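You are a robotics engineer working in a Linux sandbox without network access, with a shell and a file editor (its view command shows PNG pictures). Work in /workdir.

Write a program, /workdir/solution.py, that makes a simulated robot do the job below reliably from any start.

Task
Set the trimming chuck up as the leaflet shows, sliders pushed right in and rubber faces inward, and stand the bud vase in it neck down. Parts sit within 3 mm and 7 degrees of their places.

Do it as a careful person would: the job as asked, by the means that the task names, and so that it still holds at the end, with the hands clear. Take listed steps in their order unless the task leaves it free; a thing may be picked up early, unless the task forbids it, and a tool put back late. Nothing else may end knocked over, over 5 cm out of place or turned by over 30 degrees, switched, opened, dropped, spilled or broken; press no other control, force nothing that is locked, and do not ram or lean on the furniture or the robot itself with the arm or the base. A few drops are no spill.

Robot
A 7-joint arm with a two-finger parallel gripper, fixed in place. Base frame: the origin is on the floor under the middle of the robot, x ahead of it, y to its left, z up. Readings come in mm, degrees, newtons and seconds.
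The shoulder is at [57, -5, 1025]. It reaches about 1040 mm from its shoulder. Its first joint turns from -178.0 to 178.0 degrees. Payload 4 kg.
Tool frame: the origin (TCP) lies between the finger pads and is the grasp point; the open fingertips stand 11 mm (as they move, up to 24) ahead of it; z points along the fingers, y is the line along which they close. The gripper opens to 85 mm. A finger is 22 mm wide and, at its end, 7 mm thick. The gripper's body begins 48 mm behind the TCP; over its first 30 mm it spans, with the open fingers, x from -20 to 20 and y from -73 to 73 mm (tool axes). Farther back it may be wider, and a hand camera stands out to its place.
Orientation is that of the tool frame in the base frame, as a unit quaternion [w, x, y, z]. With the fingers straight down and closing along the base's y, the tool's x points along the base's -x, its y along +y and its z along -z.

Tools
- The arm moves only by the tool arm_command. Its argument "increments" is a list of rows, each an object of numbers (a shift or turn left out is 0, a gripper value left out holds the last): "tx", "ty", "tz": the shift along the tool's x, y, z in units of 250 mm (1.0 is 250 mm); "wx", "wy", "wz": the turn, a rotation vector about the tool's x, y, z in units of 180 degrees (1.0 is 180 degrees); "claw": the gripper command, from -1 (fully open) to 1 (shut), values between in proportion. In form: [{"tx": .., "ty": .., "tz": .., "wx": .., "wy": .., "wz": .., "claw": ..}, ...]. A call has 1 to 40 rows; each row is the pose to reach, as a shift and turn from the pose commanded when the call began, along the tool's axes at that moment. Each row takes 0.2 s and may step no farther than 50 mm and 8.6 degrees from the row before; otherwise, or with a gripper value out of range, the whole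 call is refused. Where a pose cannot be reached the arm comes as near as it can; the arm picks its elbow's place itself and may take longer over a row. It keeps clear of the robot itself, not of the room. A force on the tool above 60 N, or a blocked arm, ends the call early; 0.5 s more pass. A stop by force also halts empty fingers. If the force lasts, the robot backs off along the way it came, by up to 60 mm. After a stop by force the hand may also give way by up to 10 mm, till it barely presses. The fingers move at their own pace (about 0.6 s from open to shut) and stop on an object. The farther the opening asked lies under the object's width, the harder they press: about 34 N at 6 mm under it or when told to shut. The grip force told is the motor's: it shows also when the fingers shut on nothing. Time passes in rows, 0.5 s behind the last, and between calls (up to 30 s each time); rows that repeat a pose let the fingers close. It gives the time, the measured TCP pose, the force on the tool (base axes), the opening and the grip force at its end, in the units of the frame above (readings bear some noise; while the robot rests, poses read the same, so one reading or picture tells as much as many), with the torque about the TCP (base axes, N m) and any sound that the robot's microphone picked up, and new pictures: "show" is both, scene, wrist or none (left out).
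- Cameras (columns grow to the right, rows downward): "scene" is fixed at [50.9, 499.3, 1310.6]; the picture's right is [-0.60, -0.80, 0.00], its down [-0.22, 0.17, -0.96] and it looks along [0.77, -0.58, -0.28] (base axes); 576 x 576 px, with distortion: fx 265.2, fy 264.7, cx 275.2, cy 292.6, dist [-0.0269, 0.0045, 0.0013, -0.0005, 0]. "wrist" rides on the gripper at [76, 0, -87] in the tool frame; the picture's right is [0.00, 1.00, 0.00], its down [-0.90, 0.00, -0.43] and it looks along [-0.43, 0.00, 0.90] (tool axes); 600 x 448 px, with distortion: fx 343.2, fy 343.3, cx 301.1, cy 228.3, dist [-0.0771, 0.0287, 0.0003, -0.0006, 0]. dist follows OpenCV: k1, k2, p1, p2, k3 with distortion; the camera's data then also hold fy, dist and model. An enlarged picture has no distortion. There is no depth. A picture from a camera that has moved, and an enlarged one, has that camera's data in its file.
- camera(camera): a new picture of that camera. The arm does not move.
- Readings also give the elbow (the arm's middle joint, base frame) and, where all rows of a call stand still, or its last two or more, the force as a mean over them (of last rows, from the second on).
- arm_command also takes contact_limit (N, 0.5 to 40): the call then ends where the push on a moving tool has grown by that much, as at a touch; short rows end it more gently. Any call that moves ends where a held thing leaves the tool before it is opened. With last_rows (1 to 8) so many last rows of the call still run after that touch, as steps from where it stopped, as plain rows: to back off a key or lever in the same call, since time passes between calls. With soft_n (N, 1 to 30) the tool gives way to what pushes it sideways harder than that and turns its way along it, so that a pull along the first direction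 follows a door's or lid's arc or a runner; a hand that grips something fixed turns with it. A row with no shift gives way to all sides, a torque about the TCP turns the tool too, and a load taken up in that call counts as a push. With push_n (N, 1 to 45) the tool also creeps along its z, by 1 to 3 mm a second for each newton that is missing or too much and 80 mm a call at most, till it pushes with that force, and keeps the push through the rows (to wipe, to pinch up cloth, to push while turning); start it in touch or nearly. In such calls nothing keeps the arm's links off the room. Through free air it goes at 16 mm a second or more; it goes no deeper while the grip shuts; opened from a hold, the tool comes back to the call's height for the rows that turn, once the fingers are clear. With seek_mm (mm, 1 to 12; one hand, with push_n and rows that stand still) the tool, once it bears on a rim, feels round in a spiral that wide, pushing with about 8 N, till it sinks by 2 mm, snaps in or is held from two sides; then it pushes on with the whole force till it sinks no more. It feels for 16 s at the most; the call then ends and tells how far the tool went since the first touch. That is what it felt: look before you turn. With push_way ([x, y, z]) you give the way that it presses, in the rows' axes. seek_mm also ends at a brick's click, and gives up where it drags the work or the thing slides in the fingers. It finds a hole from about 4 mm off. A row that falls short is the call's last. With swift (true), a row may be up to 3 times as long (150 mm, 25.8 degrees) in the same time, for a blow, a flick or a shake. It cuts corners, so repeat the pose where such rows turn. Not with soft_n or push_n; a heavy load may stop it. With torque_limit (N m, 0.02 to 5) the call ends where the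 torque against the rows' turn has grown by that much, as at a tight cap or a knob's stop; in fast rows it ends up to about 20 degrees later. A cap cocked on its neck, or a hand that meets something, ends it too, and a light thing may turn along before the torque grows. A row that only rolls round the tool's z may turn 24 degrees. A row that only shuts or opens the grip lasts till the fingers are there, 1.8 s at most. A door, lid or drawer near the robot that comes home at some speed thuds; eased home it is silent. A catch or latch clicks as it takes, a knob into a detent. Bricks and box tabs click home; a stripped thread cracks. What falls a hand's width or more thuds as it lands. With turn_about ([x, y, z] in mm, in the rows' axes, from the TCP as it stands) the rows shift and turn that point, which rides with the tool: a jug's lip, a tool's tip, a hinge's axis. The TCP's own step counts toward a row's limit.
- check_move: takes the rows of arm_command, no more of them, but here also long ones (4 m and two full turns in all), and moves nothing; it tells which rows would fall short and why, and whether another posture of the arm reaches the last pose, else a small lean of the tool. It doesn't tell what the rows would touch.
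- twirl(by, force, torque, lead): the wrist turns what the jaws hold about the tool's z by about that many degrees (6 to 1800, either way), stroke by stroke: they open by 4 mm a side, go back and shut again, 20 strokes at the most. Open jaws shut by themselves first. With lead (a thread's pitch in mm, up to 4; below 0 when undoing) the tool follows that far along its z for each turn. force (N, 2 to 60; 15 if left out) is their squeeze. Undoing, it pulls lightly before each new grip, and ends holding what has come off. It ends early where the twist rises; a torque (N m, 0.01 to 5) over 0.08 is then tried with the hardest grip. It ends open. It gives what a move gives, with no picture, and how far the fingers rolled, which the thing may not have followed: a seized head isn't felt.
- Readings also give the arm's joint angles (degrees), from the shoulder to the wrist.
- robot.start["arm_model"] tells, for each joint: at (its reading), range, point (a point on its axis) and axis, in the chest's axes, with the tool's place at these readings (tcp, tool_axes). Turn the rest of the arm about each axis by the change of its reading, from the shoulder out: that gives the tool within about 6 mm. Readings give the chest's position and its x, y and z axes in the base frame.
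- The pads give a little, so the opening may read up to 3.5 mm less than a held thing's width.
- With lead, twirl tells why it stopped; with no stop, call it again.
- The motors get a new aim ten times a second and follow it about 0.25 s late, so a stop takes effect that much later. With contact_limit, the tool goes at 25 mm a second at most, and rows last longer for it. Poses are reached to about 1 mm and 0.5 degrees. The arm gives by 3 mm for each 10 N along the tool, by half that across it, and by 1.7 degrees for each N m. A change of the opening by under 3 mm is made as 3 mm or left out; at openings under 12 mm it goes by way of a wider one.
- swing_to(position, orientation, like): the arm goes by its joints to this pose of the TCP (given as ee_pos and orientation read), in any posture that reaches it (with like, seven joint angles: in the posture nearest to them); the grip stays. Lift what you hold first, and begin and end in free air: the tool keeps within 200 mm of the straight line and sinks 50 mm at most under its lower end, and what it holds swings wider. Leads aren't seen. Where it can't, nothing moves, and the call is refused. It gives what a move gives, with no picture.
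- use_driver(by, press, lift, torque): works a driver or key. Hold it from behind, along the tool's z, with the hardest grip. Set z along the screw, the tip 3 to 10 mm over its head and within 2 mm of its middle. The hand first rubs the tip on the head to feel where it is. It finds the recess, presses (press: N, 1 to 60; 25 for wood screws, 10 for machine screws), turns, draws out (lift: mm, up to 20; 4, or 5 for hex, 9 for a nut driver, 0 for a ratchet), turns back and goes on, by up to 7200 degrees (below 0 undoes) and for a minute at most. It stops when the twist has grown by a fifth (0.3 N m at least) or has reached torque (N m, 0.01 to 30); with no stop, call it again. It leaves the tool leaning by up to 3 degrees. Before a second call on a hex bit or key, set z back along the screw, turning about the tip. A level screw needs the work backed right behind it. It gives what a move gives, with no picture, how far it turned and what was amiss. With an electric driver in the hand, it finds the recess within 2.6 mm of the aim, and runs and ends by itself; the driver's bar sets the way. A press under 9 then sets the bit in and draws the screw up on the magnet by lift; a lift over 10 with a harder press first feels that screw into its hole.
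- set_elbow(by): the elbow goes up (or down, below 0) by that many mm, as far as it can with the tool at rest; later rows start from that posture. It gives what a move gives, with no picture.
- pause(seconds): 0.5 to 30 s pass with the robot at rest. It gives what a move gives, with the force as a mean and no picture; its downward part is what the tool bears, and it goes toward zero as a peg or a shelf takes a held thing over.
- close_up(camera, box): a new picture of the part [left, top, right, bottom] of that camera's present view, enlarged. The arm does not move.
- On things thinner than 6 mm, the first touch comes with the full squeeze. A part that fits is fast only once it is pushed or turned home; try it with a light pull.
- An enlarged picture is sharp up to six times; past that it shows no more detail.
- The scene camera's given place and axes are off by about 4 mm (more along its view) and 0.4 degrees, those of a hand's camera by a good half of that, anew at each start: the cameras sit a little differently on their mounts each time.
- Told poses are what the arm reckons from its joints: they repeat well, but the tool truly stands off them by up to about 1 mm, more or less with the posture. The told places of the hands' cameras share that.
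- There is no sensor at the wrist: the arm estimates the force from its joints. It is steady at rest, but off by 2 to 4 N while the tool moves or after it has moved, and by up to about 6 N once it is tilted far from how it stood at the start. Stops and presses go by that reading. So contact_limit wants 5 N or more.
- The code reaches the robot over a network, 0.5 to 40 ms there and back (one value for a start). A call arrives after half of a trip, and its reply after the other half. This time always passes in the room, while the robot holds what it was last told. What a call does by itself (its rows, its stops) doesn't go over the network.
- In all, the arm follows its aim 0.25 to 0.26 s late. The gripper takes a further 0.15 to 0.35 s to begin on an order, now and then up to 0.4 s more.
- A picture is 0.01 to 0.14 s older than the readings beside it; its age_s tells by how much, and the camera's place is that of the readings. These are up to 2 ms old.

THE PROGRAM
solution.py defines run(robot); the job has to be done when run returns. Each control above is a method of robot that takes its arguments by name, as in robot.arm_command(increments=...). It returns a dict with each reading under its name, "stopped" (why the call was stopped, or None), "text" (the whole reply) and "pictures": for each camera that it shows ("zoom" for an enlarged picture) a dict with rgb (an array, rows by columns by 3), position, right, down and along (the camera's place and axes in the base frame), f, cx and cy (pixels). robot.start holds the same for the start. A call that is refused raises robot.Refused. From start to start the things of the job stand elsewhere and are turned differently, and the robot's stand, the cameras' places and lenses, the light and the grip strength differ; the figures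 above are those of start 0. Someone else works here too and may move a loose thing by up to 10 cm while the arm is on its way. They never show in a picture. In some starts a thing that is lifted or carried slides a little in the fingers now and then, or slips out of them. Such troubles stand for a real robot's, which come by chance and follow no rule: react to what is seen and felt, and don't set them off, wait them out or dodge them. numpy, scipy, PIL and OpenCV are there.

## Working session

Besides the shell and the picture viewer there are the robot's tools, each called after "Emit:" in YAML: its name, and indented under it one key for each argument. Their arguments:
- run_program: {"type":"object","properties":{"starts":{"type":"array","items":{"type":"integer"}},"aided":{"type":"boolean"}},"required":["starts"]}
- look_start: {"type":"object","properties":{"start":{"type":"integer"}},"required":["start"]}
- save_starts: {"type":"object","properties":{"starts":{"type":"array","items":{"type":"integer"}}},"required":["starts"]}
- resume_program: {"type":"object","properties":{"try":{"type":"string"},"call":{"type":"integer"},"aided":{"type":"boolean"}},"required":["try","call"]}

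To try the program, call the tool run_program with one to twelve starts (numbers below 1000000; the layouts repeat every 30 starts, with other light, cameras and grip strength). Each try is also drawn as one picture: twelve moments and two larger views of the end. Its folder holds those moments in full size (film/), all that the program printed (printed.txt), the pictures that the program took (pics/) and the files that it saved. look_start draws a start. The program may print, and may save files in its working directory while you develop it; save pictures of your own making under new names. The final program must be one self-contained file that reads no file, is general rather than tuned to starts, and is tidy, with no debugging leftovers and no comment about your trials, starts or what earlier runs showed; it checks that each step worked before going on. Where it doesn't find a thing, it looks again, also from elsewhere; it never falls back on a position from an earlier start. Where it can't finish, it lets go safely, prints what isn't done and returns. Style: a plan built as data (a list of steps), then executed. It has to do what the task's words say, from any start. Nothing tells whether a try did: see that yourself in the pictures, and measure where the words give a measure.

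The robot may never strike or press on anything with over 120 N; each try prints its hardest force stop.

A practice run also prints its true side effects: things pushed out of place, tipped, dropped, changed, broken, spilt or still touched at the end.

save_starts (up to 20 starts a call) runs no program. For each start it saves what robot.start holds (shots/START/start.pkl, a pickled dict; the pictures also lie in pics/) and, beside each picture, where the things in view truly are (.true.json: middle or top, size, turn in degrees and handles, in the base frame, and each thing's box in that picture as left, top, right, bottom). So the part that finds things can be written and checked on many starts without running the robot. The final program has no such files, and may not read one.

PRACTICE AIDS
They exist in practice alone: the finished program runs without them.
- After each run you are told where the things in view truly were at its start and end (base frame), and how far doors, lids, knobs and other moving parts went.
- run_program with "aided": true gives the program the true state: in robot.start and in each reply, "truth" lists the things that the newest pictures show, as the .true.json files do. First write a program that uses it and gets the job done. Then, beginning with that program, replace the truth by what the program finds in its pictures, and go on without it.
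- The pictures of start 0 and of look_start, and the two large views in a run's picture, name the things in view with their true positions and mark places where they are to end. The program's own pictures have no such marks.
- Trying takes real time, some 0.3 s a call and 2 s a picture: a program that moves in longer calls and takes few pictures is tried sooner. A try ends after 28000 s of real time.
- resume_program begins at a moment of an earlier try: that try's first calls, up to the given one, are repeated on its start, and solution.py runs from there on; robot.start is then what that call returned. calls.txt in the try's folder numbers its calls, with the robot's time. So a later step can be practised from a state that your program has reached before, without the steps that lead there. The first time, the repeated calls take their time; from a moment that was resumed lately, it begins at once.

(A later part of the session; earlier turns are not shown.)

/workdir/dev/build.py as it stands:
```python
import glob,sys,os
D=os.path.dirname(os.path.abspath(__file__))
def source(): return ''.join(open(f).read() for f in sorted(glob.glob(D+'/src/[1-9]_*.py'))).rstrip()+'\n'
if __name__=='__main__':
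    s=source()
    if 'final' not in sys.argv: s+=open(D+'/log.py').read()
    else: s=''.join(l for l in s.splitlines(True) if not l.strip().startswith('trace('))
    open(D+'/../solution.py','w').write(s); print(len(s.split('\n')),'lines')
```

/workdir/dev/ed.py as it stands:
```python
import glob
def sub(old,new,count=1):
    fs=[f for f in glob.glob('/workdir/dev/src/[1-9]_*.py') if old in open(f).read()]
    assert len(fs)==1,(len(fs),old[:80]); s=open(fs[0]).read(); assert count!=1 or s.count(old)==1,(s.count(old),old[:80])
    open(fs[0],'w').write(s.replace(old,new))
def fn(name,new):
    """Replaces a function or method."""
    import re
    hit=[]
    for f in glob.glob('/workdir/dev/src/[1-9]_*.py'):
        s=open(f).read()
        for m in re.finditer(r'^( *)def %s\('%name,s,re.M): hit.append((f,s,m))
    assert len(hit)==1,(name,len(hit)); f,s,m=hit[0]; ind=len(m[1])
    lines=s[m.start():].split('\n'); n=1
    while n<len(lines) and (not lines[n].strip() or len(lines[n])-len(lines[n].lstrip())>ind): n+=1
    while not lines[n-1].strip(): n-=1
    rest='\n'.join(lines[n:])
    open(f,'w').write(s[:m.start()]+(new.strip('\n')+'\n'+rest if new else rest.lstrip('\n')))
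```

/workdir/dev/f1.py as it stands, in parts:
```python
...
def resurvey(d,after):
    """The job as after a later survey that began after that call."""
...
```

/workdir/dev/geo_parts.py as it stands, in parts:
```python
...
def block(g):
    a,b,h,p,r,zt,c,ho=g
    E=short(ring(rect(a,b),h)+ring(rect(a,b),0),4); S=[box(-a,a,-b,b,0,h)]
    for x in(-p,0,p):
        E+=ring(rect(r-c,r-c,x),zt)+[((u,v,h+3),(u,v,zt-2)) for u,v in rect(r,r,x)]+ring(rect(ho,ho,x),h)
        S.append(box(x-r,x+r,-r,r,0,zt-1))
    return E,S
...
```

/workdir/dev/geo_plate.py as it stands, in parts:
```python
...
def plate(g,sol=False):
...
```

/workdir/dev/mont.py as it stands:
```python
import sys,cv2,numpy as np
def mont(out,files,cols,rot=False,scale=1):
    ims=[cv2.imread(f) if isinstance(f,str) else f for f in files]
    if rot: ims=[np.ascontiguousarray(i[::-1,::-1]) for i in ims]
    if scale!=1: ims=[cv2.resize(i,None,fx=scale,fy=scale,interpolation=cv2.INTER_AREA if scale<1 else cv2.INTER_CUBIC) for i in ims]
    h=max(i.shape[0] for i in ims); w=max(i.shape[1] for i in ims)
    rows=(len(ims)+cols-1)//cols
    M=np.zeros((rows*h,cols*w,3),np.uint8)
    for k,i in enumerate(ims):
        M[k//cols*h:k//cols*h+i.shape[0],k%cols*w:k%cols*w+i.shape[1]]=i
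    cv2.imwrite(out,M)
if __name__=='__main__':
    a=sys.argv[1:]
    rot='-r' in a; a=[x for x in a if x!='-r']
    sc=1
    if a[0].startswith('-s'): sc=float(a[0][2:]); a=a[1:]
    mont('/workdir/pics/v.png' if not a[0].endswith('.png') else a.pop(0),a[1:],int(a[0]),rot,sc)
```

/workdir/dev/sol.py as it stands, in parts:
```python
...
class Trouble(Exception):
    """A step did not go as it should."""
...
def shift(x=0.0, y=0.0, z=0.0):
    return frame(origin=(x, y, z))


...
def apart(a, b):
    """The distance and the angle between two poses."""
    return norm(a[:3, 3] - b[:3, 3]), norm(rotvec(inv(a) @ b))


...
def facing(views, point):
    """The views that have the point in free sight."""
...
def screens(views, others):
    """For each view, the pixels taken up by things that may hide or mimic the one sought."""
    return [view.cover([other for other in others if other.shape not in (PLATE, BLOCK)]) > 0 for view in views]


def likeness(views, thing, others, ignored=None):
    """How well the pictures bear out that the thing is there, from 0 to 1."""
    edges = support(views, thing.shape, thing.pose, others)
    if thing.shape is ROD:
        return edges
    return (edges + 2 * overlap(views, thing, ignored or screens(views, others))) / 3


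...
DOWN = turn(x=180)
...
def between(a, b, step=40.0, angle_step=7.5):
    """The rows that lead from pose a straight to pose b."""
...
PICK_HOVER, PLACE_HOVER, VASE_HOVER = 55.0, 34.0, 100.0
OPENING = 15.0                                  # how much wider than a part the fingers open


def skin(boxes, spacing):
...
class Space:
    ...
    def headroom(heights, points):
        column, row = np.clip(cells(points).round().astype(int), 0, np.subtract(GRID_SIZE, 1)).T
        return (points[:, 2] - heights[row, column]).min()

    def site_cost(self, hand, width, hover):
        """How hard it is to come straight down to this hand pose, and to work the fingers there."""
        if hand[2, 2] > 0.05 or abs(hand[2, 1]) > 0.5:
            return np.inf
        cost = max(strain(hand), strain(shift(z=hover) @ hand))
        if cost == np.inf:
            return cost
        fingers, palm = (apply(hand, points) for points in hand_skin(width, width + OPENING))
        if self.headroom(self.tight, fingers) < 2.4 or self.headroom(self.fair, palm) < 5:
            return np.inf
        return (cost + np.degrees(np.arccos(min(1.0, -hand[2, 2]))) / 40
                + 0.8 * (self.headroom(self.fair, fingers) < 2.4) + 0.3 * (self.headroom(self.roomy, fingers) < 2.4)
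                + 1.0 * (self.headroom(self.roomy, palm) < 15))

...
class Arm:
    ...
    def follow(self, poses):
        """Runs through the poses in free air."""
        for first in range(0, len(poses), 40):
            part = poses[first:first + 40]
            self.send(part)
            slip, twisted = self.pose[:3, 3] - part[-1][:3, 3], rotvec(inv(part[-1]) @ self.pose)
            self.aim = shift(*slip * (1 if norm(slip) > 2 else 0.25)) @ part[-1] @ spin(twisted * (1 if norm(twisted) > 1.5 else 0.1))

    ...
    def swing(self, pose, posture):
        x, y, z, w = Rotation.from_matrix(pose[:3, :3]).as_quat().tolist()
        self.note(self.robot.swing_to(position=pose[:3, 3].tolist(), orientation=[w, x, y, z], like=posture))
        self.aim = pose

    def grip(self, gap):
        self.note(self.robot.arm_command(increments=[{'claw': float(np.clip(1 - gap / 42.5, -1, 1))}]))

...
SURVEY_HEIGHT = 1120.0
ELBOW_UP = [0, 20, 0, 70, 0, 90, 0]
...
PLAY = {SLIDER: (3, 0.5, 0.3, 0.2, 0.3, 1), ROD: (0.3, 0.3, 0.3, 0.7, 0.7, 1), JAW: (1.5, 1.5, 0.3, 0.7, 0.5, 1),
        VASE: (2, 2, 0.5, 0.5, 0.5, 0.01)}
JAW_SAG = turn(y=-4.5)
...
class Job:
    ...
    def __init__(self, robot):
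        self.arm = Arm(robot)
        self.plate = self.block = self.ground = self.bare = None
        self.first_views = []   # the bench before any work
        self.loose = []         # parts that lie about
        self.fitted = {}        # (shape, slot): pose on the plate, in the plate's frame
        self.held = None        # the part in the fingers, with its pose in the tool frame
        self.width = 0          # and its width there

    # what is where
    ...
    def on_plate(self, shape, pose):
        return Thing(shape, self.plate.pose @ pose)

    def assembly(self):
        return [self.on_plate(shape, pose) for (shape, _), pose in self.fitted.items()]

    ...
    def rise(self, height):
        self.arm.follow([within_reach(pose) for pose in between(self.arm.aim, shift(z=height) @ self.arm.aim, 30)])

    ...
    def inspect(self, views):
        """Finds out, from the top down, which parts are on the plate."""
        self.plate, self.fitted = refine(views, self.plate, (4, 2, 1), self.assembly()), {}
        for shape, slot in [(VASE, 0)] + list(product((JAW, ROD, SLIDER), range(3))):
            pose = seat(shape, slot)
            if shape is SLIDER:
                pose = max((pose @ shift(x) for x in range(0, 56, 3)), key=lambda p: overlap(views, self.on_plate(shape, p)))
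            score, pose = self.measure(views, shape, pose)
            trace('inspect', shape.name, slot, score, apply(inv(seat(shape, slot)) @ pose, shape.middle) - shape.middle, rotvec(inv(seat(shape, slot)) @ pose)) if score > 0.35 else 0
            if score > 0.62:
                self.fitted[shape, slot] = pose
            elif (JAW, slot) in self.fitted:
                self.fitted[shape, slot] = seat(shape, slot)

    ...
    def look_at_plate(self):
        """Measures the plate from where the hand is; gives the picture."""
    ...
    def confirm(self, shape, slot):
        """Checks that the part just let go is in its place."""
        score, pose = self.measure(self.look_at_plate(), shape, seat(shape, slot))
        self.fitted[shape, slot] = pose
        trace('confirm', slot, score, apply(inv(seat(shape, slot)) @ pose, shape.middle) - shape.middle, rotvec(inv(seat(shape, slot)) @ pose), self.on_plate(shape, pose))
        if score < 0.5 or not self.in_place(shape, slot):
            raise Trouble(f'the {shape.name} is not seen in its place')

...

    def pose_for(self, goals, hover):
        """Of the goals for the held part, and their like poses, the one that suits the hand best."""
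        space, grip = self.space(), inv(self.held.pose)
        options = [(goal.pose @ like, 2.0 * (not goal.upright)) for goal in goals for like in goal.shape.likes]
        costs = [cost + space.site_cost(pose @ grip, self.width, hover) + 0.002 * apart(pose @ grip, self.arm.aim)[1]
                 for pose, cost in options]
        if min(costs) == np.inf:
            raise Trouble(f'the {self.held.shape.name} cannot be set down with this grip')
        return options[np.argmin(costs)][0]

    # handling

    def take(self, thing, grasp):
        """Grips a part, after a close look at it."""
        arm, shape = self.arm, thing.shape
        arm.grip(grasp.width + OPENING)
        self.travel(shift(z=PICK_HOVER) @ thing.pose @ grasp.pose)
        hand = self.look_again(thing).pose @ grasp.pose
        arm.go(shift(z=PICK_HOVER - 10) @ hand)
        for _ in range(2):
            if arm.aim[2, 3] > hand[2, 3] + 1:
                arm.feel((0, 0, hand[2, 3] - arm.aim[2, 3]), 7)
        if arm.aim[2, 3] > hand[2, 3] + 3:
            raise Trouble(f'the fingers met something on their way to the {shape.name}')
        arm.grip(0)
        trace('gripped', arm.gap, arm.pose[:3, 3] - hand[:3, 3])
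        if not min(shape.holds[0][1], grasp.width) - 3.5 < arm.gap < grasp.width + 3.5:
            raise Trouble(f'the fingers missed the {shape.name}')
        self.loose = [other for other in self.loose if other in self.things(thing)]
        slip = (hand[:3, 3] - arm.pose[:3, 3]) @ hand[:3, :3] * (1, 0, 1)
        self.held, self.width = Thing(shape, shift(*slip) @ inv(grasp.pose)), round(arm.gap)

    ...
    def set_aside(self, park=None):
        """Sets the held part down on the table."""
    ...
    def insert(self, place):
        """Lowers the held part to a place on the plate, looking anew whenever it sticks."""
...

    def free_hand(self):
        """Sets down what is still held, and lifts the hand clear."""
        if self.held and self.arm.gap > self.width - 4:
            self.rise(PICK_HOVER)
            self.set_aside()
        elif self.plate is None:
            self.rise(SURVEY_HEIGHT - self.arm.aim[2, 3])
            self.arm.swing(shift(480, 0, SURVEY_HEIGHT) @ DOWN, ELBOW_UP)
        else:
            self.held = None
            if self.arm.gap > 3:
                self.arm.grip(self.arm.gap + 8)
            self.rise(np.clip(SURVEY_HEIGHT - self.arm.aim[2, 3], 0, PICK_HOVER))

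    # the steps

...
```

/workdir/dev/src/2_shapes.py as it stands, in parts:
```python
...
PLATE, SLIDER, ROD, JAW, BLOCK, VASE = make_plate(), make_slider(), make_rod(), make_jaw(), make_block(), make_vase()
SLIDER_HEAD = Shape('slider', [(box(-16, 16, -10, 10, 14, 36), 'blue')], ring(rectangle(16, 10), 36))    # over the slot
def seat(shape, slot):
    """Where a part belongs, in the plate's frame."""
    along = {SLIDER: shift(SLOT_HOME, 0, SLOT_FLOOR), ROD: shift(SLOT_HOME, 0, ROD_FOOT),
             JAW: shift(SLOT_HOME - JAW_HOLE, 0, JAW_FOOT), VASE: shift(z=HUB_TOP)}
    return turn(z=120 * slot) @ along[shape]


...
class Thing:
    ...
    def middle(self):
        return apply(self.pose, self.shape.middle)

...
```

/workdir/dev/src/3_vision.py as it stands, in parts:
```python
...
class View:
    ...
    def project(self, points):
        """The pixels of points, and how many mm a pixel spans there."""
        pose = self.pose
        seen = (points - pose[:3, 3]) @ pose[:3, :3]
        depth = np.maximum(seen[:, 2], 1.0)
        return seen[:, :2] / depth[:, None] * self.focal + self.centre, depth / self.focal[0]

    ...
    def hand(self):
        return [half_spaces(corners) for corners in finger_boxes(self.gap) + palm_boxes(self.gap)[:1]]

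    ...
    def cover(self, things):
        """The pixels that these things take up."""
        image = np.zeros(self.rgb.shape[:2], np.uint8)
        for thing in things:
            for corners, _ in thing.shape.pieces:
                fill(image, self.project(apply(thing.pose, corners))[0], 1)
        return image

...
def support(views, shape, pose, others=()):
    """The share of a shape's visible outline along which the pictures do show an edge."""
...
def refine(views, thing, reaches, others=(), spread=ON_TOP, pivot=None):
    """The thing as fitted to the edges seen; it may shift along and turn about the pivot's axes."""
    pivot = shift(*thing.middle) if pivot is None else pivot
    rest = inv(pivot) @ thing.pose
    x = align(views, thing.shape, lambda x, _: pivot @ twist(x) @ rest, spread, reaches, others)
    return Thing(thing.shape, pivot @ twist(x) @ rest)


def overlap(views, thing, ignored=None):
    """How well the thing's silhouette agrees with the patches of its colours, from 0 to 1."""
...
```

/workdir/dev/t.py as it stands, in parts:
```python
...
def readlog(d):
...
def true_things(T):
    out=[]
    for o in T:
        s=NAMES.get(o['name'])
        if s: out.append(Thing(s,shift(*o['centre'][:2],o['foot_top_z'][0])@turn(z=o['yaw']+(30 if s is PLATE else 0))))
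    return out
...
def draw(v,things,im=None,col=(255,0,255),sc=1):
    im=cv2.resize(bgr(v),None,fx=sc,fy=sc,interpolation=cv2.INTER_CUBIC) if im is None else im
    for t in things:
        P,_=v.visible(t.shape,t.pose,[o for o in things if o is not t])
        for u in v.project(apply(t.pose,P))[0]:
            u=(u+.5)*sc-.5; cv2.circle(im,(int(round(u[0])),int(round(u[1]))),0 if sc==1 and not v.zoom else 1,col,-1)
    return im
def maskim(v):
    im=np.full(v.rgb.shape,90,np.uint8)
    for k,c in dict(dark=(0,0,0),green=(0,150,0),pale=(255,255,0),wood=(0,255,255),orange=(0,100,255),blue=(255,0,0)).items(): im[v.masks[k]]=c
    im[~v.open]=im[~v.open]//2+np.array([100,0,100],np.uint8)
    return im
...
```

```bash
cd /workdir; python3 dev/ev.py 018; for s in 7; do echo == $s; cat runs/018_start$s/trace.txt | cut -c1-260; done
```

```text
018_start7 308 s0.6/0 s0.7/0 s1.5/0 r0.6/1 r1.4/2 r1.5/1 j0.7/3 j2.8/5 j1.3/5 v2.2/0 | troubles 3
018_start14 204 s0.5/0 s1.1/0 s1.0/0 r0.5/1 r0.5/2 r1.0/0 j1.6/5 j2.2/6 j1.0/4 v2.0/0 | troubles 0
018_start15 238 s0.8/0 s0.8/0 s0.9/0 r0.9/2 r1.6/1 r0.9/1 j1.1/5 j1.8/4 j0.4/3 v1.0/0 | troubles 1
018_start16 180 s1.1/0 s0.5/0 s0.2/0 r1.1/0 r1.1/2 r1.0/2 j81.6/6y120 j2.8/6 j2.2/5 v265.1/0 | troubles 10
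018_start28 274 s1.1/0 s0.5/0 s0.2/0 r1.1/2 r0.5/1 r1.0/1 j1.6/5 j1.9/5 j1.4/5 v0.0/0 | troubles 2
018_start29 234 s0.5/0 s1.0/0 s1.7/0 r1.0/2 r0.4/1 r1.6/0 j3.3/6 j0.7/4 j1.0/3 v2.0/0 | troubles 1
== 7
 25 rods [9.7 10.0 9.6]
 25 survey 741.08 plate-true[-1.3 -0.7 1.6] t0/0 block-true[-0.5 -0.8 1.1] t0/0 rod-true[-1.2 -1.2 1.1] t0/0 rod-true[-0.5 -0.8 1.1] t0/0 rod-true[-0.8 -0.4 1.1] t0/0 slider-true[-0.7 -0.5 1.1] t0/0 slider-true[-0.3 -0.9 1.1] t0/0 slider-true[-1.0 -0.6 1.1] t0
 25 STEP push slider 1 right in
 25 choose [571.3 380.5 759.1] cost 0.00 0.00 width 20 lean 0.00 None
 28 look 0.90 slider-true[-1.4 -0.2 1.3] t0/0
 31 gripped 19.90 [0.1 -0.1 -0.4]
 32 ref 0.88 [-0.0 1.0 0.0] 0.04 slider-true[-1.8 -0.1 1.3] t0/0
 35 plate 0.71 [-0.0 0.3 0.3] 0.08
 36 hold 0.92 [-0.3 -0.1 0.5] 0.53 slider-true[-1.7 0.3 1.4] t1/0
 38 lowered True [-0.0 0.4 0.4]
 40 pushed -5.79
 44 plate 0.86 [-0.0 -0.2 -0.1] -0.00
 44 confirm 0 0.52 [-2.2 0.6 0.1] [-0.0 -0.1 1.0] slider-true[-8.5 4.0 1.6] t0/0
 44 TROUBLE the slider is not seen in its place
 67 inspect slider 0 0.84 [7.0 0.5 0.2] [-0.1 -0.3 0.5]
 69 rods [10.0 10.0 9.9]
 69 survey 741.30 plate-true[-1.4 -0.8 1.8] t0/0 block-true[-0.8 -0.7 1.3] t0/0 slider-true[-0.4 -0.7 1.7] t0/0 rod-true[-1.5 -1.0 1.3] t0/0 rod-true[-0.8 -0.7 1.3] t0/0 rod-true[-1.1 -0.3 1.3] t0/0 slider-true[-0.2 -1.0 1.3] t0/0 slider-true[-0.9 -0.5 1.3] t0
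 69 STEP push slider 1 right in
 72 look 0.81 slider-true[-0.8 -0.0 1.9] t0/0
 75 gripped 19.90 [-0.3 -0.2 -0.2]
 77 pushed -0.41
 81 plate 0.86 [0.3 0.2 0.0] 0.08
 81 confirm 0 0.83 [0.2 -0.2 0.2] [0.0 -0.1 0.2] slider-true[-0.5 -0.9 1.7] t0/0
 81 STEP push slider 2 right in
 81 choose [365.1 377.5 759.3] cost 0.00 0.00 width 20 lean 0.00 None
 84 look 0.96 slider-true[0.2 -0.7 1.6] t0/0
 87 gripped 19.90 [-0.4 0.0 0.1]
 88 ref 0.97 [0.0 0.0 0.0] 0.02 slider-true[0.8 -1.8 1.6] t0/0
 91 plate 0.72 [0.5 -1.9 0.2] 0.51
 92 hold 0.96 [-0.3 0.0 -0.1] 0.49 slider-true[0.4 -1.2 2.1] t0/0
 94 lowered True [0.4 0.6 -0.2]
 96 pushed 1.64
100 plate 0.74 [-0.0 0.2 -1.1] -0.48
100 confirm 1 0.81 [1.6 0.4 0.2] [0.0 -0.1 0.4] slider-true[-0.4 -0.8 0.7] t0/0
100 STEP push slider 3 right in
100 choose [586.8 454.0 759.3] cost 0.25 0.00 width 20 lean 0.00 None
103 look 0.93 slider-true[0.2 -1.2 1.7] t0/0
106 gripped 19.90 [-0.0 -0.3 -0.6]
107 ref 0.98 [-0.0 -0.0 0.0] 0.04 slider-true[0.1 -1.3 1.7] t0/0
109 TROUBLE stopped in row 9: the held thing left the tool; the commanded pose is now the measured one
131 inspect rod 0 0.43 [0.9 -0.1 -0.1] [-0.2 1.3 -1.6]
131 inspect slider 0 0.85 [0.6 -0.3 0.8] [-0.0 -0.3 -0.2]
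131 inspect slider 1 0.85 [0.4 0.4 0.9] [0.0 0.2 -0.2]
133 rods [9.7 10.0 9.4]
133 survey 740.37 plate-true[-1.4 -0.8 0.9] t0/0 block-true[-0.5 -0.9 0.4] t0/0 slider-true[-0.5 -1.4 1.4] t0/0 slider-true[-1.1 -0.5 1.5] t0/0 rod-true[-1.2 -1.2 0.4] t0/0 rod-true[-0.5 -0.9 0.4] t0/0 rod-true[-0.8 -0.5 0.4] t0/0 slider-true[-0.4 -1.5 0.4] t0
133 STEP push slider 3 right in
133 choose [562.6 363.5 758.4] cost 0.00 0.00 width 20 lean 0.00 None
136 look 0.97 slider-true[0.1 -1.7 0.8] t0/0
139 gripped 19.90 [0.3 -0.5 0.4]
140 ref 0.99 [0.8 0.6 0.0] 0.04 slider-true[-0.3 -1.9 0.8] t0/0
143 plate 0.93 [0.5 0.2 0.5] -0.02
144 hold 0.98 [-0.4 -0.1 0.7] 0.79 slider-true[-1.4 -0.9 1.5] t1/0
146 lowered True [-0.1 -0.0 0.1]
148 pushed 0.55
152 plate 0.91 [0.2 -0.1 0.3] -0.01
152 confirm 2 0.88 [0.5 0.1 0.1] [-0.0 -0.1 -0.4] slider-true[-0.4 -0.9 1.4] t0/0
152 STEP stand a rod in slider 1
152 choose [463.8 -28.2 781.4] cost 0.00 0.00 width 10 lean 0.00 None
155 look 0.87 rod-true[-0.7 -1.7 0.4] t0/0
158 gripped 10.00 [-0.1 0.9 0.1]
159 ref 0.85 [1.0 0.1 0.0] 0.00 rod-true[0.1 -2.6 0.4] t0/0
162 plate 0.89 [-0.2 -0.0 0.0] 0.05
163 hold 0.98 [-0.2 0.4 -0.3] 0.43 rod-true[-1.1 -2.3 0.7] t0/0
165 lowered True [-0.2 0.3 0.5]
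168 plate 0.91 [-0.3 0.2 0.2] -0.02
168 confirm 0 0.93 [0.1 0.2 -0.0] [-0.3 0.2 -1.1] rod-true[-1.4 -1.4 1.5] t0/0
168 STEP stand a rod in slider 2
168 choose [470.5 7.1 781.4] cost 0.00 0.00 width 10 lean 0.00 None
171 look 0.90 rod-true[0.2 -1.4 0.4] t0/0
174 gripped 10.00 [0.2 -0.1 -0.6]
175 ref 0.74 [1.2 0.2 0.0] 0.00 rod-true[0.3 -2.6 0.4] t0/0
178 plate 0.88 [0.5 -0.0 0.1] 0.02
179 hold 0.98 [-0.3 0.0 -0.4] 0.57 rod-true[0.2 -2.1 0.6] t1/0
181 lowered True [0.2 -0.2 -1.3]
184 plate 0.84 [0.1 -0.1 -0.1] 0.01
184 confirm 1 0.95 [0.8 0.7 -0.1] [-0.3 1.0 0.6] rod-true[0.5 -1.0 1.5] t1/0
184 STEP stand a rod in slider 3
184 choose [477.2 42.5 781.4] cost 0.00 0.00 width 10 lean 0.00 None
187 look 0.89 rod-true[-0.3 -1.4 0.4] t0/0
190 gripped 10.00 [-0.6 -0.1 0.2]
191 ref 0.89 [0.5 0.3 -0.0] 0.00 rod-true[-0.5 -1.8 0.4] t0/0
194 plate 0.92 [-0.1 -0.0 -0.1] -0.04
195 hold 0.99 [-0.1 0.5 0.3] 0.21 rod-true[-0.7 -1.9 0.4] t0/0
197 lowered True [0.1 -0.2 -0.4]
200 plate 0.90 [-0.2 -0.1 -0.0] 0.02
200 confirm 2 0.94 [0.2 -0.0 0.0] [-0.0 0.3 -0.1] rod-true[-0.4 -0.8 1.4] t0/0
200 STEP put a jaw on rod 1, rubber face inward
200 choose [487.2 409.7 754.4] cost 0.00 1.10 width 22 lean 0.00 None
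203 look 0.96 jaw-true[-0.1 -1.4 0.4] t0/0
206 gripped 22.10 [-0.2 -0.4 -0.2]
207 ref 0.98 [0.3 -0.1 0.0] 0.01 jaw-true[0.6 -1.9 0.5] t0/0
210 plate 0.87 [-0.6 0.6 0.2] 0.07
211 hold 0.97 [0.3 0.7 -0.3] -1.11 jaw-true[-2.3 0.1 0.0] t1/0
213 lowered True [0.7 0.4 -1.0]
216 plate 0.88 [0.0 -0.4 -0.3] -0.05
216 confirm 0 0.95 [-3.1 0.8 -0.1] [-0.1 -4.6 -0.0] jaw-true[-1.3 -0.8 2.2] t5/6
216 STEP put a jaw on rod 2, rubber face inward
216 choose [416.7 443.5 754.4] cost 0.06 1.10 width 22 lean 0.00 None
219 look 0.93 jaw-true[1.1 -1.4 0.5] t0/0
222 gripped 22.10 [0.2 0.0 -0.3]
223 ref 0.98 [0.6 0.0 0.0] 0.01 jaw-true[1.6 -1.6 0.5] t0/0
226 plate 0.84 [0.6 -0.0 0.2] 0.02
227 hold 1.00 [-0.0 -0.2 -0.2] 0.74 jaw-true[-0.5 -1.8 0.7] t1/0
229 lowered True [1.1 0.4 -0.7]
232 plate 0.87 [-0.1 -0.0 0.2] 0.02
232 confirm 1 0.92 [-2.0 0.5 -0.1] [-0.1 -4.5 -0.4] jaw-true[-0.3 -0.6 2.6] t5/6
232 STEP put a jaw on rod 3, rubber face inward
232 choose [633.4 397.5 754.4] cost 1.32 1.10 width 22 lean 0.00 None
235 look 0.93 jaw-true[-0.1 -0.4 0.6] t0/0
238 gripped 22.10 [0.1 0.0 -0.3]
239 ref 0.92 [0.5 -0.1 0.0] 0.01 jaw-true[0.3 -0.4 0.6] t0/0
242 plate 0.96 [0.2 0.2 -0.3] -0.05
243 hold 0.90 [-0.0 0.7 0.9] 0.07 jaw-true[-1.0 -0.7 1.9] t0/0
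245 lowered True [0.4 0.1 0.0]
248 plate 0.83 [-0.1 -0.2 -0.1] -0.02
248 confirm 2 0.91 [-0.8 -0.2 0.1] [0.3 -4.3 -0.3] jaw-true[-1.0 -0.6 1.4] t4/4
248 STEP stand the vase neck down between the jaws
248 choose [596.4 11.6 801.0] cost 0.00 0.00 width 56 lean 0.00 None
251 look 0.97 vase-true[-0.3 -0.5 1.8] t0/0
254 gripped 55.20 [-0.2 0.3 -0.4]
255 ref 0.78 [0.1 0.6 -0.0] -0.03 vase-true[-0.3 -0.7 1.8] t0/0
256 TROUBLE the vase cannot be set down with this grip
282 inspect jaw 0 0.92 [-2.7 0.6 -0.0] [0.6 -5.9 0.2]
282 inspect jaw 1 0.91 [-1.6 0.6 0.0] [-0.7 -5.2 0.4]
282 inspect jaw 2 0.91 [-1.1 -0.3 0.2] [0.6 -4.1 0.1]
282 inspect rod 0 0.53 [1.2 -0.2 -0.0] [-0.1 0.8 0.7]
282 inspect rod 1 0.47 [-0.1 0.3 0.1] [-0.3 -0.1 -0.5]
282 inspect rod 2 0.37 [-0.7 -0.0 -0.0] [-0.0 -0.6 0.0]
282 inspect slider 0 0.89 [0.7 0.6 0.0] [-0.0 -0.1 -0.9]
282 inspect slider 1 0.81 [1.4 0.5 -0.1] [0.0 0.1 -0.1]
282 inspect slider 2 0.82 [0.1 0.3 -0.3] [-0.0 -0.1 -0.3]
282 survey 741.05 plate-true[-1.5 -0.9 1.5] t0/0 block-true[-1.0 -0.7 1.0] t0/0 jaw-true[-1.1 -1.5 2.2] t6/6 jaw-true[-0.9 -0.6 2.3] t5/6 jaw-true[-1.3 -0.7 1.5] t4/4 rod-true[-0.9 -2.0 1.2] t0/3 rod-true[-0.7 -1.0 1.2] t0/3 rod-true[-1.8 -0.8 1.3] t0/1 slider
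282 STEP stand the vase neck down between the jaws
282 choose [446.6 -147.3 793.9] cost 0.35 0.00 width 56 lean 0.00 None
285 look 0.95 vase-true[-0.3 -0.4 1.0] t0/0
288 gripped 55.90 [0.3 -0.5 -0.6]
289 ref 0.76 [0.2 0.4 0.0] 0.02 vase-true[-1.3 -1.5 1.1] t0/1
292 plate 0.89 [0.3 0.1 0.3] 0.02
293 hold 0.84 [-0.6 0.0 0.0] 0.87 vase-true[-0.7 -1.1 1.1] t1/1
295 lowered True [0.7 -0.1 0.5]
298 plate 0.79 [0.4 0.2 -0.1] 0.00
298 confirm 0 0.86 [-1.7 -0.4 0.2] [0.2 -0.3 0.0] vase-true[-0.6 -1.2 1.4] t0/0
307 inspect vase 0 0.89 [-1.3 -0.5 -0.1] [-0.1 -0.3 0.0]
307 inspect jaw 0 0.92 [-1.8 0.6 -0.2] [0.6 -5.0 0.3]
307 inspect jaw 1 0.90 [0.1 0.5 -0.1] [-0.6 -4.6 1.1]
307 inspect jaw 2 0.87 [0.5 -0.0 0.3] [0.3 -3.3 -0.1]
307 inspect rod 0 0.55 [1.2 0.2 -0.1] [-0.4 1.0 -0.6]
307 inspect rod 1 0.65 [1.0 -0.1 0.1] [0.1 0.9 -0.1]
307 inspect rod 2 0.41 [-0.8 0.0 -0.1] [0.0 -0.6 0.5]
307 inspect slider 0 0.87 [0.8 0.6 -0.2] [-0.1 0.0 -0.3]
307 inspect slider 1 0.74 [1.2 -0.3 -0.4] [-0.0 -0.3 -0.6]
307 inspect slider 2 0.83 [0.1 0.2 -0.2] [0.0 -0.1 -1.3]
```

```bash
cd /workdir; for s in 16; do echo == $s; tail -32 runs/018_start$s/trace.txt | cut -c1-260; done; echo; echo == 15; tail -42 runs/018_start15/trace.txt | cut -c1-260
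```

```text
== 16
136 gripped 22.10 [0.3 -0.3 -0.0]
137 ref 0.91 [0.2 0.4 0.0] 0.01 jaw-true[-1.8 -1.5 0.6] t0/0
140 plate 0.85 [0.2 0.6 -0.1] 0.07
141 hold 0.75 [-0.5 0.1 -1.5] 1.20 jaw-true[1.1 2.8 -0.4] t1/0
143 lowered True [0.6 0.5 -1.8]
146 plate 0.78 [-0.1 -0.3 -0.7] -0.17
146 confirm 0 0.87 [-1.5 0.0 -0.2] [0.2 -5.2 -0.2] jaw-true[-1.0 0.3 0.9] t5/6
146 STEP put a jaw on rod 2, rubber face inward
146 choose [555.4 226.4 754.3] cost 0.70 1.10 width 22 lean 0.00 None
149 look 0.92 jaw-true[-2.2 0.2 0.5] t0/0
152 gripped 22.10 [0.6 -0.3 -0.0]
153 ref 0.89 [0.7 1.0 0.0] 0.02 jaw-true[-2.2 0.7 0.5] t0/0
156 plate 0.93 [-0.1 0.1 0.6] 0.07
157 hold 0.87 [-0.3 -0.0 0.4] 0.35 jaw-true[-2.5 -0.2 0.6] t0/0
159 lowered True [0.8 -0.1 0.2]
162 plate 0.71 [-0.1 -0.0 -0.1] 0.08
162 confirm 1 0.91 [-1.6 -0.3 -0.0] [0.1 -4.8 -0.3] jaw-true[-1.8 -0.6 0.6] t5/5
162 STEP put a jaw on rod 3, rubber face inward
162 choose [798.0 423.8 754.3] cost 2.16 2.09 width 38 lean 30.00 None
165 look 0.95 jaw-true[-1.8 -0.9 0.4] t0/0
168 gripped 38.00 [-0.5 0.1 -0.3]
169 ref 0.84 [0.4 0.7 0.0] 0.03 jaw-true[-2.1 -0.4 0.4] t0/0
170 TROUBLE the jaw cannot be set down with this grip
171 TROUBLE the jaw cannot be set down with this grip
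172 TROUBLE the jaw cannot be set down with this grip
173 TROUBLE the jaw cannot be set down with this grip
174 TROUBLE the jaw cannot be set down with this grip
175 TROUBLE the jaw cannot be set down with this grip
176 TROUBLE the jaw cannot be set down with this grip
177 TROUBLE the jaw cannot be set down with this grip
178 TROUBLE the jaw cannot be set down with this grip
179 TROUBLE the jaw cannot be set down with this grip

== 15
169 ref 0.80 [0.6 0.8 0.0] -0.01 jaw-true[0.7 0.6 -0.1] t0/0
172 plate 0.91 [0.1 0.4 0.1] -0.03
173 hold 0.92 [0.3 -0.9 0.1] -2.10 jaw-true[-0.5 -0.0 -0.2] t2/0
175 lowered True [0.0 -0.2 0.6]
178 plate 0.92 [-0.1 -0.3 -0.2] -0.03
178 confirm 2 0.98 [-1.0 0.1 0.1] [-1.2 -4.0 0.2] jaw-true[0.1 -0.0 -0.5] t4/4
178 STEP stand the vase neck down between the jaws
178 choose [660.9 -43.4 798.5] cost 0.00 0.30 width 56 lean 0.00 None
181 look 0.99 vase-true[0.4 0.6 -0.7] t0/0
184 gripped 56.00 [-0.3 0.1 -0.7]
185 ref 0.85 [0.5 0.2 0.0] -0.01 vase-true[-0.1 0.4 -0.7] t0/0
186 TROUBLE the vase cannot be set down with this grip
212 inspect jaw 0 0.93 [-2.4 -0.0 0.2] [-0.5 -5.3 -0.2]
212 inspect jaw 1 0.93 [-0.9 -1.0 0.6] [-0.5 -3.6 0.1]
212 inspect jaw 2 0.92 [-1.0 0.2 0.7] [0.4 -3.6 0.3]
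212 inspect rod 0 0.55 [-0.6 -0.2 -0.1] [-0.1 -0.5 -0.0]
212 inspect rod 1 0.71 [0.0 -0.0 0.0] [0.3 0.0 -0.1]
212 inspect rod 2 0.52 [-0.1 0.9 0.0] [-0.6 -0.3 -0.4]
212 inspect slider 0 0.83 [0.8 -0.2 -0.0] [0.1 -0.0 0.7]
212 inspect slider 1 0.87 [0.2 -0.6 0.1] [-0.0 0.0 0.5]
212 inspect slider 2 0.84 [0.4 0.3 -0.3] [-0.0 0.1 -1.1]
212 survey 739.19 plate-true[0.7 -0.0 -0.3] t0/0 block-true[0.3 -0.2 -0.8] t0/0 jaw-true[0.7 -0.0 0.5] t5/6 jaw-true[0.2 0.1 0.0] t4/4 jaw-true[0.6 0.0 0.1] t4/4 rod-true[1.0 0.6 -0.6] t0/3 rod-true[-0.8 0.3 -0.6] t0/1 rod-true[-0.2 0.1 -0.6] t0/1 slider-true[
212 STEP stand the vase neck down between the jaws
212 choose [543.2 -202.1 793.0] cost 0.35 0.00 width 56 lean 0.00 None
215 look 0.99 vase-true[-0.1 0.3 -0.3] t0/0
218 gripped 54.00 [-0.7 0.1 0.0]
219 ref 0.82 [0.4 0.1 0.0] 0.01 vase-true[-0.6 0.3 -0.3] t0/0
222 plate 0.94 [0.1 0.1 0.4] -0.02
223 hold 0.91 [-0.5 0.0 0.2] 0.42 vase-true[0.3 -0.2 -0.2] t0/0
225 lowered True [0.0 -0.3 0.4]
228 plate 0.85 [0.2 -0.2 0.1] -0.03
228 confirm 0 0.92 [-0.8 -0.8 -0.1] [-0.0 -0.2 0.0] vase-true[0.6 -0.3 -0.4] t0/0
237 inspect vase 0 0.93 [-0.7 -0.8 -0.1] [-0.0 -0.0 -0.0]
237 inspect jaw 0 0.92 [-0.9 -0.1 0.1] [-0.1 -4.3 -0.4]
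237 inspect jaw 1 0.94 [-0.8 -1.0 -0.0] [-0.6 -3.5 0.1]
237 inspect jaw 2 0.91 [0.6 0.2 0.5] [0.1 -2.4 0.3]
237 inspect rod 0 0.58 [-0.8 -0.2 -0.0] [0.3 -0.6 -0.3]
237 inspect rod 1 0.69 [0.1 -0.1 -0.0] [0.3 0.2 0.1]
237 inspect rod 2 0.52 [0.3 0.5 0.0] [-0.3 0.2 0.2]
237 inspect slider 0 0.84 [0.9 -0.2 0.1] [0.0 0.0 0.9]
237 inspect slider 1 0.84 [0.4 0.1 -0.1] [-0.0 -0.0 -1.7]
237 inspect slider 2 0.81 [0.2 0.4 -0.1] [-0.0 0.1 0.1]
```

```bash
cd /workdir; for s in 28 29; do echo == $s; grep -n -B6 -A8 TROUBLE runs/018_start$s/trace.txt | cut -c1-200 | grep -v inspect; done; cat > dev/calls.py <<'E'
from t import *
d=glob.glob('/workdir/runs/'+sys.argv[1])[0]; L=readlog(d)
for c in range(int(sys.argv[2]),int(sys.argv[3])+1):
    n,kw,r=L[c]
    print(c,n,len(kw.get('increments',[])),{k:v for k,v in kw.items() if k!='increments'},[r.get(k) for k in('clock','ee_pos','ft_force','finger_gap','grasp_force','stopped')] if 'ee_pos' in r else '')
    if len(sys.argv)>4:
        for o in r.get('truth') or []:
            if sys.argv[4] in o['name']: print('      ',o['name'],o['centre'],o['yaw'],o['tilt'])
E
python3 dev/calls.py 018_start7 36 44 slider
```

```text
== 28
14- 44 confirm 0 0.87 [0.4 0.5 0.1] [-0.0 -0.1 0.3] slider-true[-0.4 -0.1 -0.9] t0/0
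15- 44 STEP push slider 2 right in
16- 44 choose [578.3 385.2 757.2] cost 0.00 0.00 width 20 lean 0.00 None
17- 47 look 0.94 slider-true[0.5 0.1 -0.5] t0/0
18- 50 gripped 20.00 [-0.4 -0.8 -0.3]
19- 51 ref 0.87 [0.2 -0.1 0.0] 0.04 slider-true[-0.6 -0.4 -0.5] t0/0
20: 53 TROUBLE stopped in row 1: the held thing left the tool; the commanded pose is now the measured one
23- 77 rods [9.9 9.7 10.0]
24- 77 survey 738.83 plate-true[0.4 0.2 -0.7] t0/0 block-true[0.1 -0.2 -1.2] t0/0 slider-true[0.0 0.2 -0.1] t0/0 rod-true[0.1 -0.1 -1.2] t0/0 rod-true[0.1 -0.2 -1.2] t0/0 rod-true[0.1 -0.3 -1.2] t0/0 
25- 77 STEP push slider 2 right in
26- 77 choose [580.2 385.4 756.8] cost 0.00 0.00 width 20 lean 0.00 None
27- 80 look 0.94 slider-true[-0.1 -0.1 -0.8] t0/0
28- 83 gripped 20.00 [0.2 0.4 0.0]
--
97-195 STEP put a jaw on rod 3, rubber face inward
98-195 way out 4.75 43 3.32
99-198 look 0.99 jaw-true[0.0 -0.1 -1.1] t0/0
100-201 gripped 22.00 [0.1 -0.6 1.0]
101-206 choose [510.0 272.5 753.6] cost 0.01 1.39 width 22 lean 0.00 None
102-209 look 0.28 jaw-true[-14.3 5.6 -0.4] t0/0
103:209 TROUBLE the jaw is not where it was seen
111-232 survey 739.48 plate-true[0.4 0.3 -0.0] t0/0 block-true[0.6 0.4 -0.5] t0/0 jaw-true[0.1 0.4 0.7] t6/6 jaw-true[0.4 0.3 -0.2] t5/5 rod-true[1.4 0.9 -0.3] t0/3 rod-true[-0.6 -0.7 -0.3] t0/2 rod-t
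== 29
64-130 plate 0.91 [-0.7 -0.1 0.0] 0.01
65-130 confirm 2 0.83 [0.4 0.0 -0.1] [-0.1 0.4 -0.1] rod-true[-1.2 0.7 0.5] t0/0
66-130 STEP put a jaw on rod 1, rubber face inward
67-130 choose [373.0 494.4 754.7] cost 0.00 1.10 width 22 lean 0.00 None
68-133 look 0.92 jaw-true[-1.0 0.6 0.8] t0/0
69-136 gripped 0.00 [0.5 -0.1 -0.5]
70:136 TROUBLE the fingers missed the jaw
77-158 survey 740.40 plate-true[-0.8 1.7 0.9] t0/0 block-true[-6.0 5.2 0.4] t0/0 rod-true[-0.8 0.9 0.8] t0/0 rod-true[0.3 1.1 0.7] t1/0 rod-true[-0.6 0.8 0.3] t0/0 slider-true[-0.6 1.6 0.8] t0/0 slide
78-158 STEP put a jaw on rod 1, rubber face inward
36 close_up 0 {'camera': 'wrist', 'box': [211, 217, 406, 362]} 
       chuck slider [366.0, 378.0, 758.0] 96.0 0
       chuck slider [587.0, 455.0, 758.0] 104.0 0
       chuck slider [673.0, 164.0, 804.0] -28.0 0
37 arm_command 2 {} [57.6, [672.0, 166.2, 825.4], [0.3, 0.6, 1.6], 19.9, 24.8, None]
       chuck slider [366.0, 378.0, 758.0] 96.0 0
       chuck slider [587.0, 455.0, 758.0] 104.0 0
       chuck slider [673.0, 166.0, 800.0] -28.0 0
38 arm_command 2 {'contact_limit': 7} [59.8, [671.8, 166.3, 796.1], [-0.3, -0.3, 2.3], 19.9, 24.5, "stopped in row 2: the force on the tool changed by as much as was asked; the commanded pose now lies on the row's line, as far along as the tool got"]
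       chuck slider [366.0, 378.0, 758.0] 96.0 0
       chuck slider [587.0, 455.0, 758.0] 104.0 0
       chuck slider [673.0, 166.0, 770.0] -28.0 0
39 arm_command 2 {} [60.7, [671.6, 166.6, 796.9], [0.0, -0.5, 0.7], 19.9, 24.6, None]
       chuck slider [366.0, 378.0, 758.0] 96.0 0
       chuck slider [587.0, 455.0, 758.0] 104.0 0
       chuck slider [673.0, 166.0, 771.0] -28.0 0
40 arm_command 2 {'contact_limit': 8} [63.1, [629.8, 188.7, 797.2], [0.6, -0.1, 1.2], 19.9, 25.2, None]
       chuck slider [366.0, 378.0, 758.0] 96.0 0
       chuck slider [587.0, 455.0, 758.0] 104.0 0
       chuck slider [642.0, 182.0, 770.0] -27.0 0
41 arm_command 2 {} [64.1, [628.9, 189.0, 797.3], [0.7, -0.1, 0.9], 19.9, 24.7, None]
       chuck slider [366.0, 378.0, 758.0] 96.0 0
       chuck slider [587.0, 455.0, 758.0] 104.0 0
       chuck slider [641.0, 182.0, 770.0] -27.0 1
42 arm_command 1 {} [65.0, [628.9, 189.0, 797.3], [0.8, -0.2, 1.2], 35.2, 0.0, None]
       chuck slider [366.0, 378.0, 758.0] 96.0 0
       chuck slider [587.0, 455.0, 758.0] 104.0 0
       chuck slider [641.0, 182.0, 770.0] -27.0 0
43 arm_command 2 {} [65.9, [629.3, 188.8, 852.0], [0.0, -1.3, 0.5], 35.2, 0.0, None]
       chuck slider [366.0, 378.0, 758.0] 96.0 0
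       chuck slider [587.0, 455.0, 758.0] 104.0 0
       chuck slider [641.0, 182.0, 770.0] -27.0 0
44 close_up 0 {'camera': 'wrist', 'box': [66, 81, 557, 448]} 
       chuck slider [366.0, 378.0, 758.0] 96.0 0
       chuck slider [587.0, 455.0, 758.0] 104.0 0
       chuck slider [641.0, 182.0, 770.0] -27.0 0
```

```bash
cd /workdir; cat dev/rp.py; python3 - <<'E'
import sys; sys.path.insert(0,'dev')
from ed import *
sub("""    def site_cost(self, hand, width, hover):""","""    def site_cost(self, hand, width, hover, room=FINGER_ROOM):""")
sub("""        if self.headroom(self.tight, fingers) < 2.4 or self.headroom(self.fair, palm) < 5:
            return np.inf
        return (cost + np.degrees(np.arccos(min(1.0, -hand[2, 2]))) / 40
                + 0.8 * (self.headroom(self.fair, fingers) < 2.4) + 0.3 * (self.headroom(self.roomy, fingers) < 2.4)
                + 1.0 * (self.headroom(self.roomy, palm) < 15))""","""        if self.headroom(self.tight, fingers) < room or self.headroom(self.fair, palm) < 2 * room:
            return np.inf
        return (cost + np.degrees(np.arccos(min(1.0, -hand[2, 2]))) / 40 + 1.0 * (self.headroom(self.roomy, palm) < 15)
                + 0.8 * (self.headroom(self.fair, fingers) < room) + 0.3 * (self.headroom(self.roomy, fingers) < room))""")
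sub("""OPENING = 15.0                                  # how much wider than a part the fingers open
""","""OPENING = 15.0                                  # how much wider than a part the fingers open
FINGER_ROOM = 2.4                               # how far the fingers keep above what lies under them
""")
fn('pose_for','''
    def pose_for(self, goals, hover):
        """Of the goals for the held part, and their like poses, the one that suits the hand best."""
        space, grasp = self.space(), self.grasp
        options = [(goal.pose @ like, 2.0 * (not goal.upright)) for goal in goals for like in goal.shape.likes]
        for room in (FINGER_ROOM, 0, -20):
            costs = [cost + space.site_cost(pose @ grasp.pose, grasp.width, hover, room)
                     + 0.002 * apart(pose @ grasp.pose, self.arm.aim)[1] for pose, cost in options]
            if min(costs) < np.inf:
                return options[np.argmin(costs)][0]
        raise Trouble(f'the {self.held.shape.name} cannot be set down with this grip')
''')
sub("""        self.width = 0          # and its width there
""","""        self.grasp = None       # how it was meant to be held
        self.width = 0          # and how wide it is there
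""")
sub("""        self.held, self.width = Thing(shape, shift(*slip) @ inv(grasp.pose)), round(arm.gap)""",
"""        self.held, self.grasp, self.width = Thing(shape, shift(*slip) @ inv(grasp.pose)), grasp, round(arm.gap)""")
sub("""        \"\"\"Runs through the poses in free air.\"\"\"
""","""        \"\"\"Runs through the poses in free air.\"\"\"
        poses = [row for a, b in zip([self.aim] + poses, poses) for row in between(a, b, 45, 8)]
""")
fn('free_hand','''
    def free_hand(self):
        """Sets down what is still held, and lifts the hand clear."""
        arm = self.arm
        if self.plate is None:
            self.rise(SURVEY_HEIGHT - arm.aim[2, 3])
            return arm.swing(shift(480, 0, SURVEY_HEIGHT) @ DOWN, ELBOW_UP)
        if self.held and arm.gap < self.width - 4:
            self.held = None
        if not self.held and arm.gap > 3:
            arm.grip(arm.gap + 8)
        self.rise(np.clip(self.level + 240 - arm.aim[2, 3], 0, PICK_HOVER))
        if self.held:
            self.set_aside()
''')
fn('measure','''
    def measure(self, views, shape, slot):
        """Fits a part to its place, a slider anywhere along its slot; gives a score and its pose on the plate."""
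        pose, others = seat(shape, slot) @ (JAW_SAG if shape is JAW else np.eye(4)), [self.plate] + self.assembly()
        ignored = screens(views, others)
        if shape is SLIDER:
            pose = max((pose @ shift(x) for x in range(0, 56, 2)),
                       key=lambda pose: overlap(views, self.on_plate(SLIDER_HEAD, pose), ignored))
        thing = self.on_plate(shape, pose)
        thing = refine(views, thing, (2.5, 1.5, 1), others, PLAY[shape], thing.pose)
        if shape is SLIDER:
            ignored = [screen | (view.cover([thing]) > view.cover([Thing(SLIDER_HEAD, thing.pose)]))
                       for view, screen in zip(views, ignored)]
        return likeness(views, thing, others, ignored), inv(self.plate.pose) @ thing.pose
''')
sub("""            pose = seat(shape, slot)
            if shape is SLIDER:
                pose = max((pose @ shift(x) for x in range(0, 56, 3)), key=lambda p: overlap(views, self.on_plate(shape, p)))
            score, pose = self.measure(views, shape, pose)
""","""            score, pose = self.measure(views, shape, slot)
""")
sub("self.measure(self.look_at_plate(), shape, seat(shape, slot))","self.measure(self.look_at_plate(), shape, slot)")
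E
python3 dev/f1.py 018_start29 136
```

```text
from t import *
def calibrated(d):
    V,cam,T=load(d); cam.balance(V[:6]); L=readlog(d)
    pl=[t for t in true_things(V[7].truth or T) if t.shape is PLATE][0]; pl=calibrate(V[:10],calibrate(V[:10],pl))
    return {x.call:x for x in V},pl,L
def truth_at(v,shape): return [t for t in true_things(v.truth) if t.shape is shape]
    inspect rod 0 0.70 [0.3 0.3 0.0] [0.2 0.1 -0.1]
    inspect rod 1 0.67 [0.1 -0.1 -0.1] [-0.8 -0.3 0.4]
    inspect rod 2 0.74 [0.5 0.3 -0.4] [0.1 0.2 -0.3]
    inspect slider 0 0.84 [0.5 0.1 0.1] [-0.0 -0.1 -0.9]
    inspect slider 1 0.83 [0.0 0.8 0.3] [0.0 0.1 -0.7]
    inspect slider 2 0.81 [0.6 -0.1 0.2] [-0.0 -0.2 0.0]
    survey 740.73 p2.2 t0/0 b8.3 t0/0 r1.5 t0/0 r1.4 t1/0 r1.1 t0/0 s2.0 t0/0 s1.6 t0/0 s1.4 t0/0 j2.3 t0/0 j2.4 t0/0 j1.8 t0/0 v2.4 t0/0
   time 4 [('rod', 0), ('rod', 1), ('rod', 2), ('slider', 0), ('slider', 1), ('slider', 2)]
```

```bash
cd /workdir; cat > dev/b1.py <<'E'
from f1 import *
job,W=resurvey(glob.glob('/workdir/runs/018_start29')[0],[136])
T=[t for v in W[:6] for t in true_things(v.truth) if t.shape is BLOCK][0]
ims=[]
for v in facing(W[:6],job.block.middle)[:4]:
    im=draw(v,[job.block],sc=3); im=draw(v,[T],im,(0,0,255),3); u=(v.project(job.block.middle[None])[0][0]*3).astype(int)
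    m=cv2.resize(maskim(v),None,fx=3,fy=3,interpolation=0)
    ims.append(np.vstack([cv2.getRectSubPix(x,(340,260),tuple(map(float,u))) for x in (im,m)]))
cv2.imwrite('/workdir/pics/a.png',np.hstack(ims))
v=facing(W[:6],job.block.middle)
print(len(v),likeness(v,job.block,[]),likeness(v,T,[]),support(v,BLOCK,job.block.pose),support(v,BLOCK,T.pose))
E
python3 dev/b1.py | tail -1
```

```text
5 0.7778905369968173 0.7108420169404649 0.6765739 0.3642857
```

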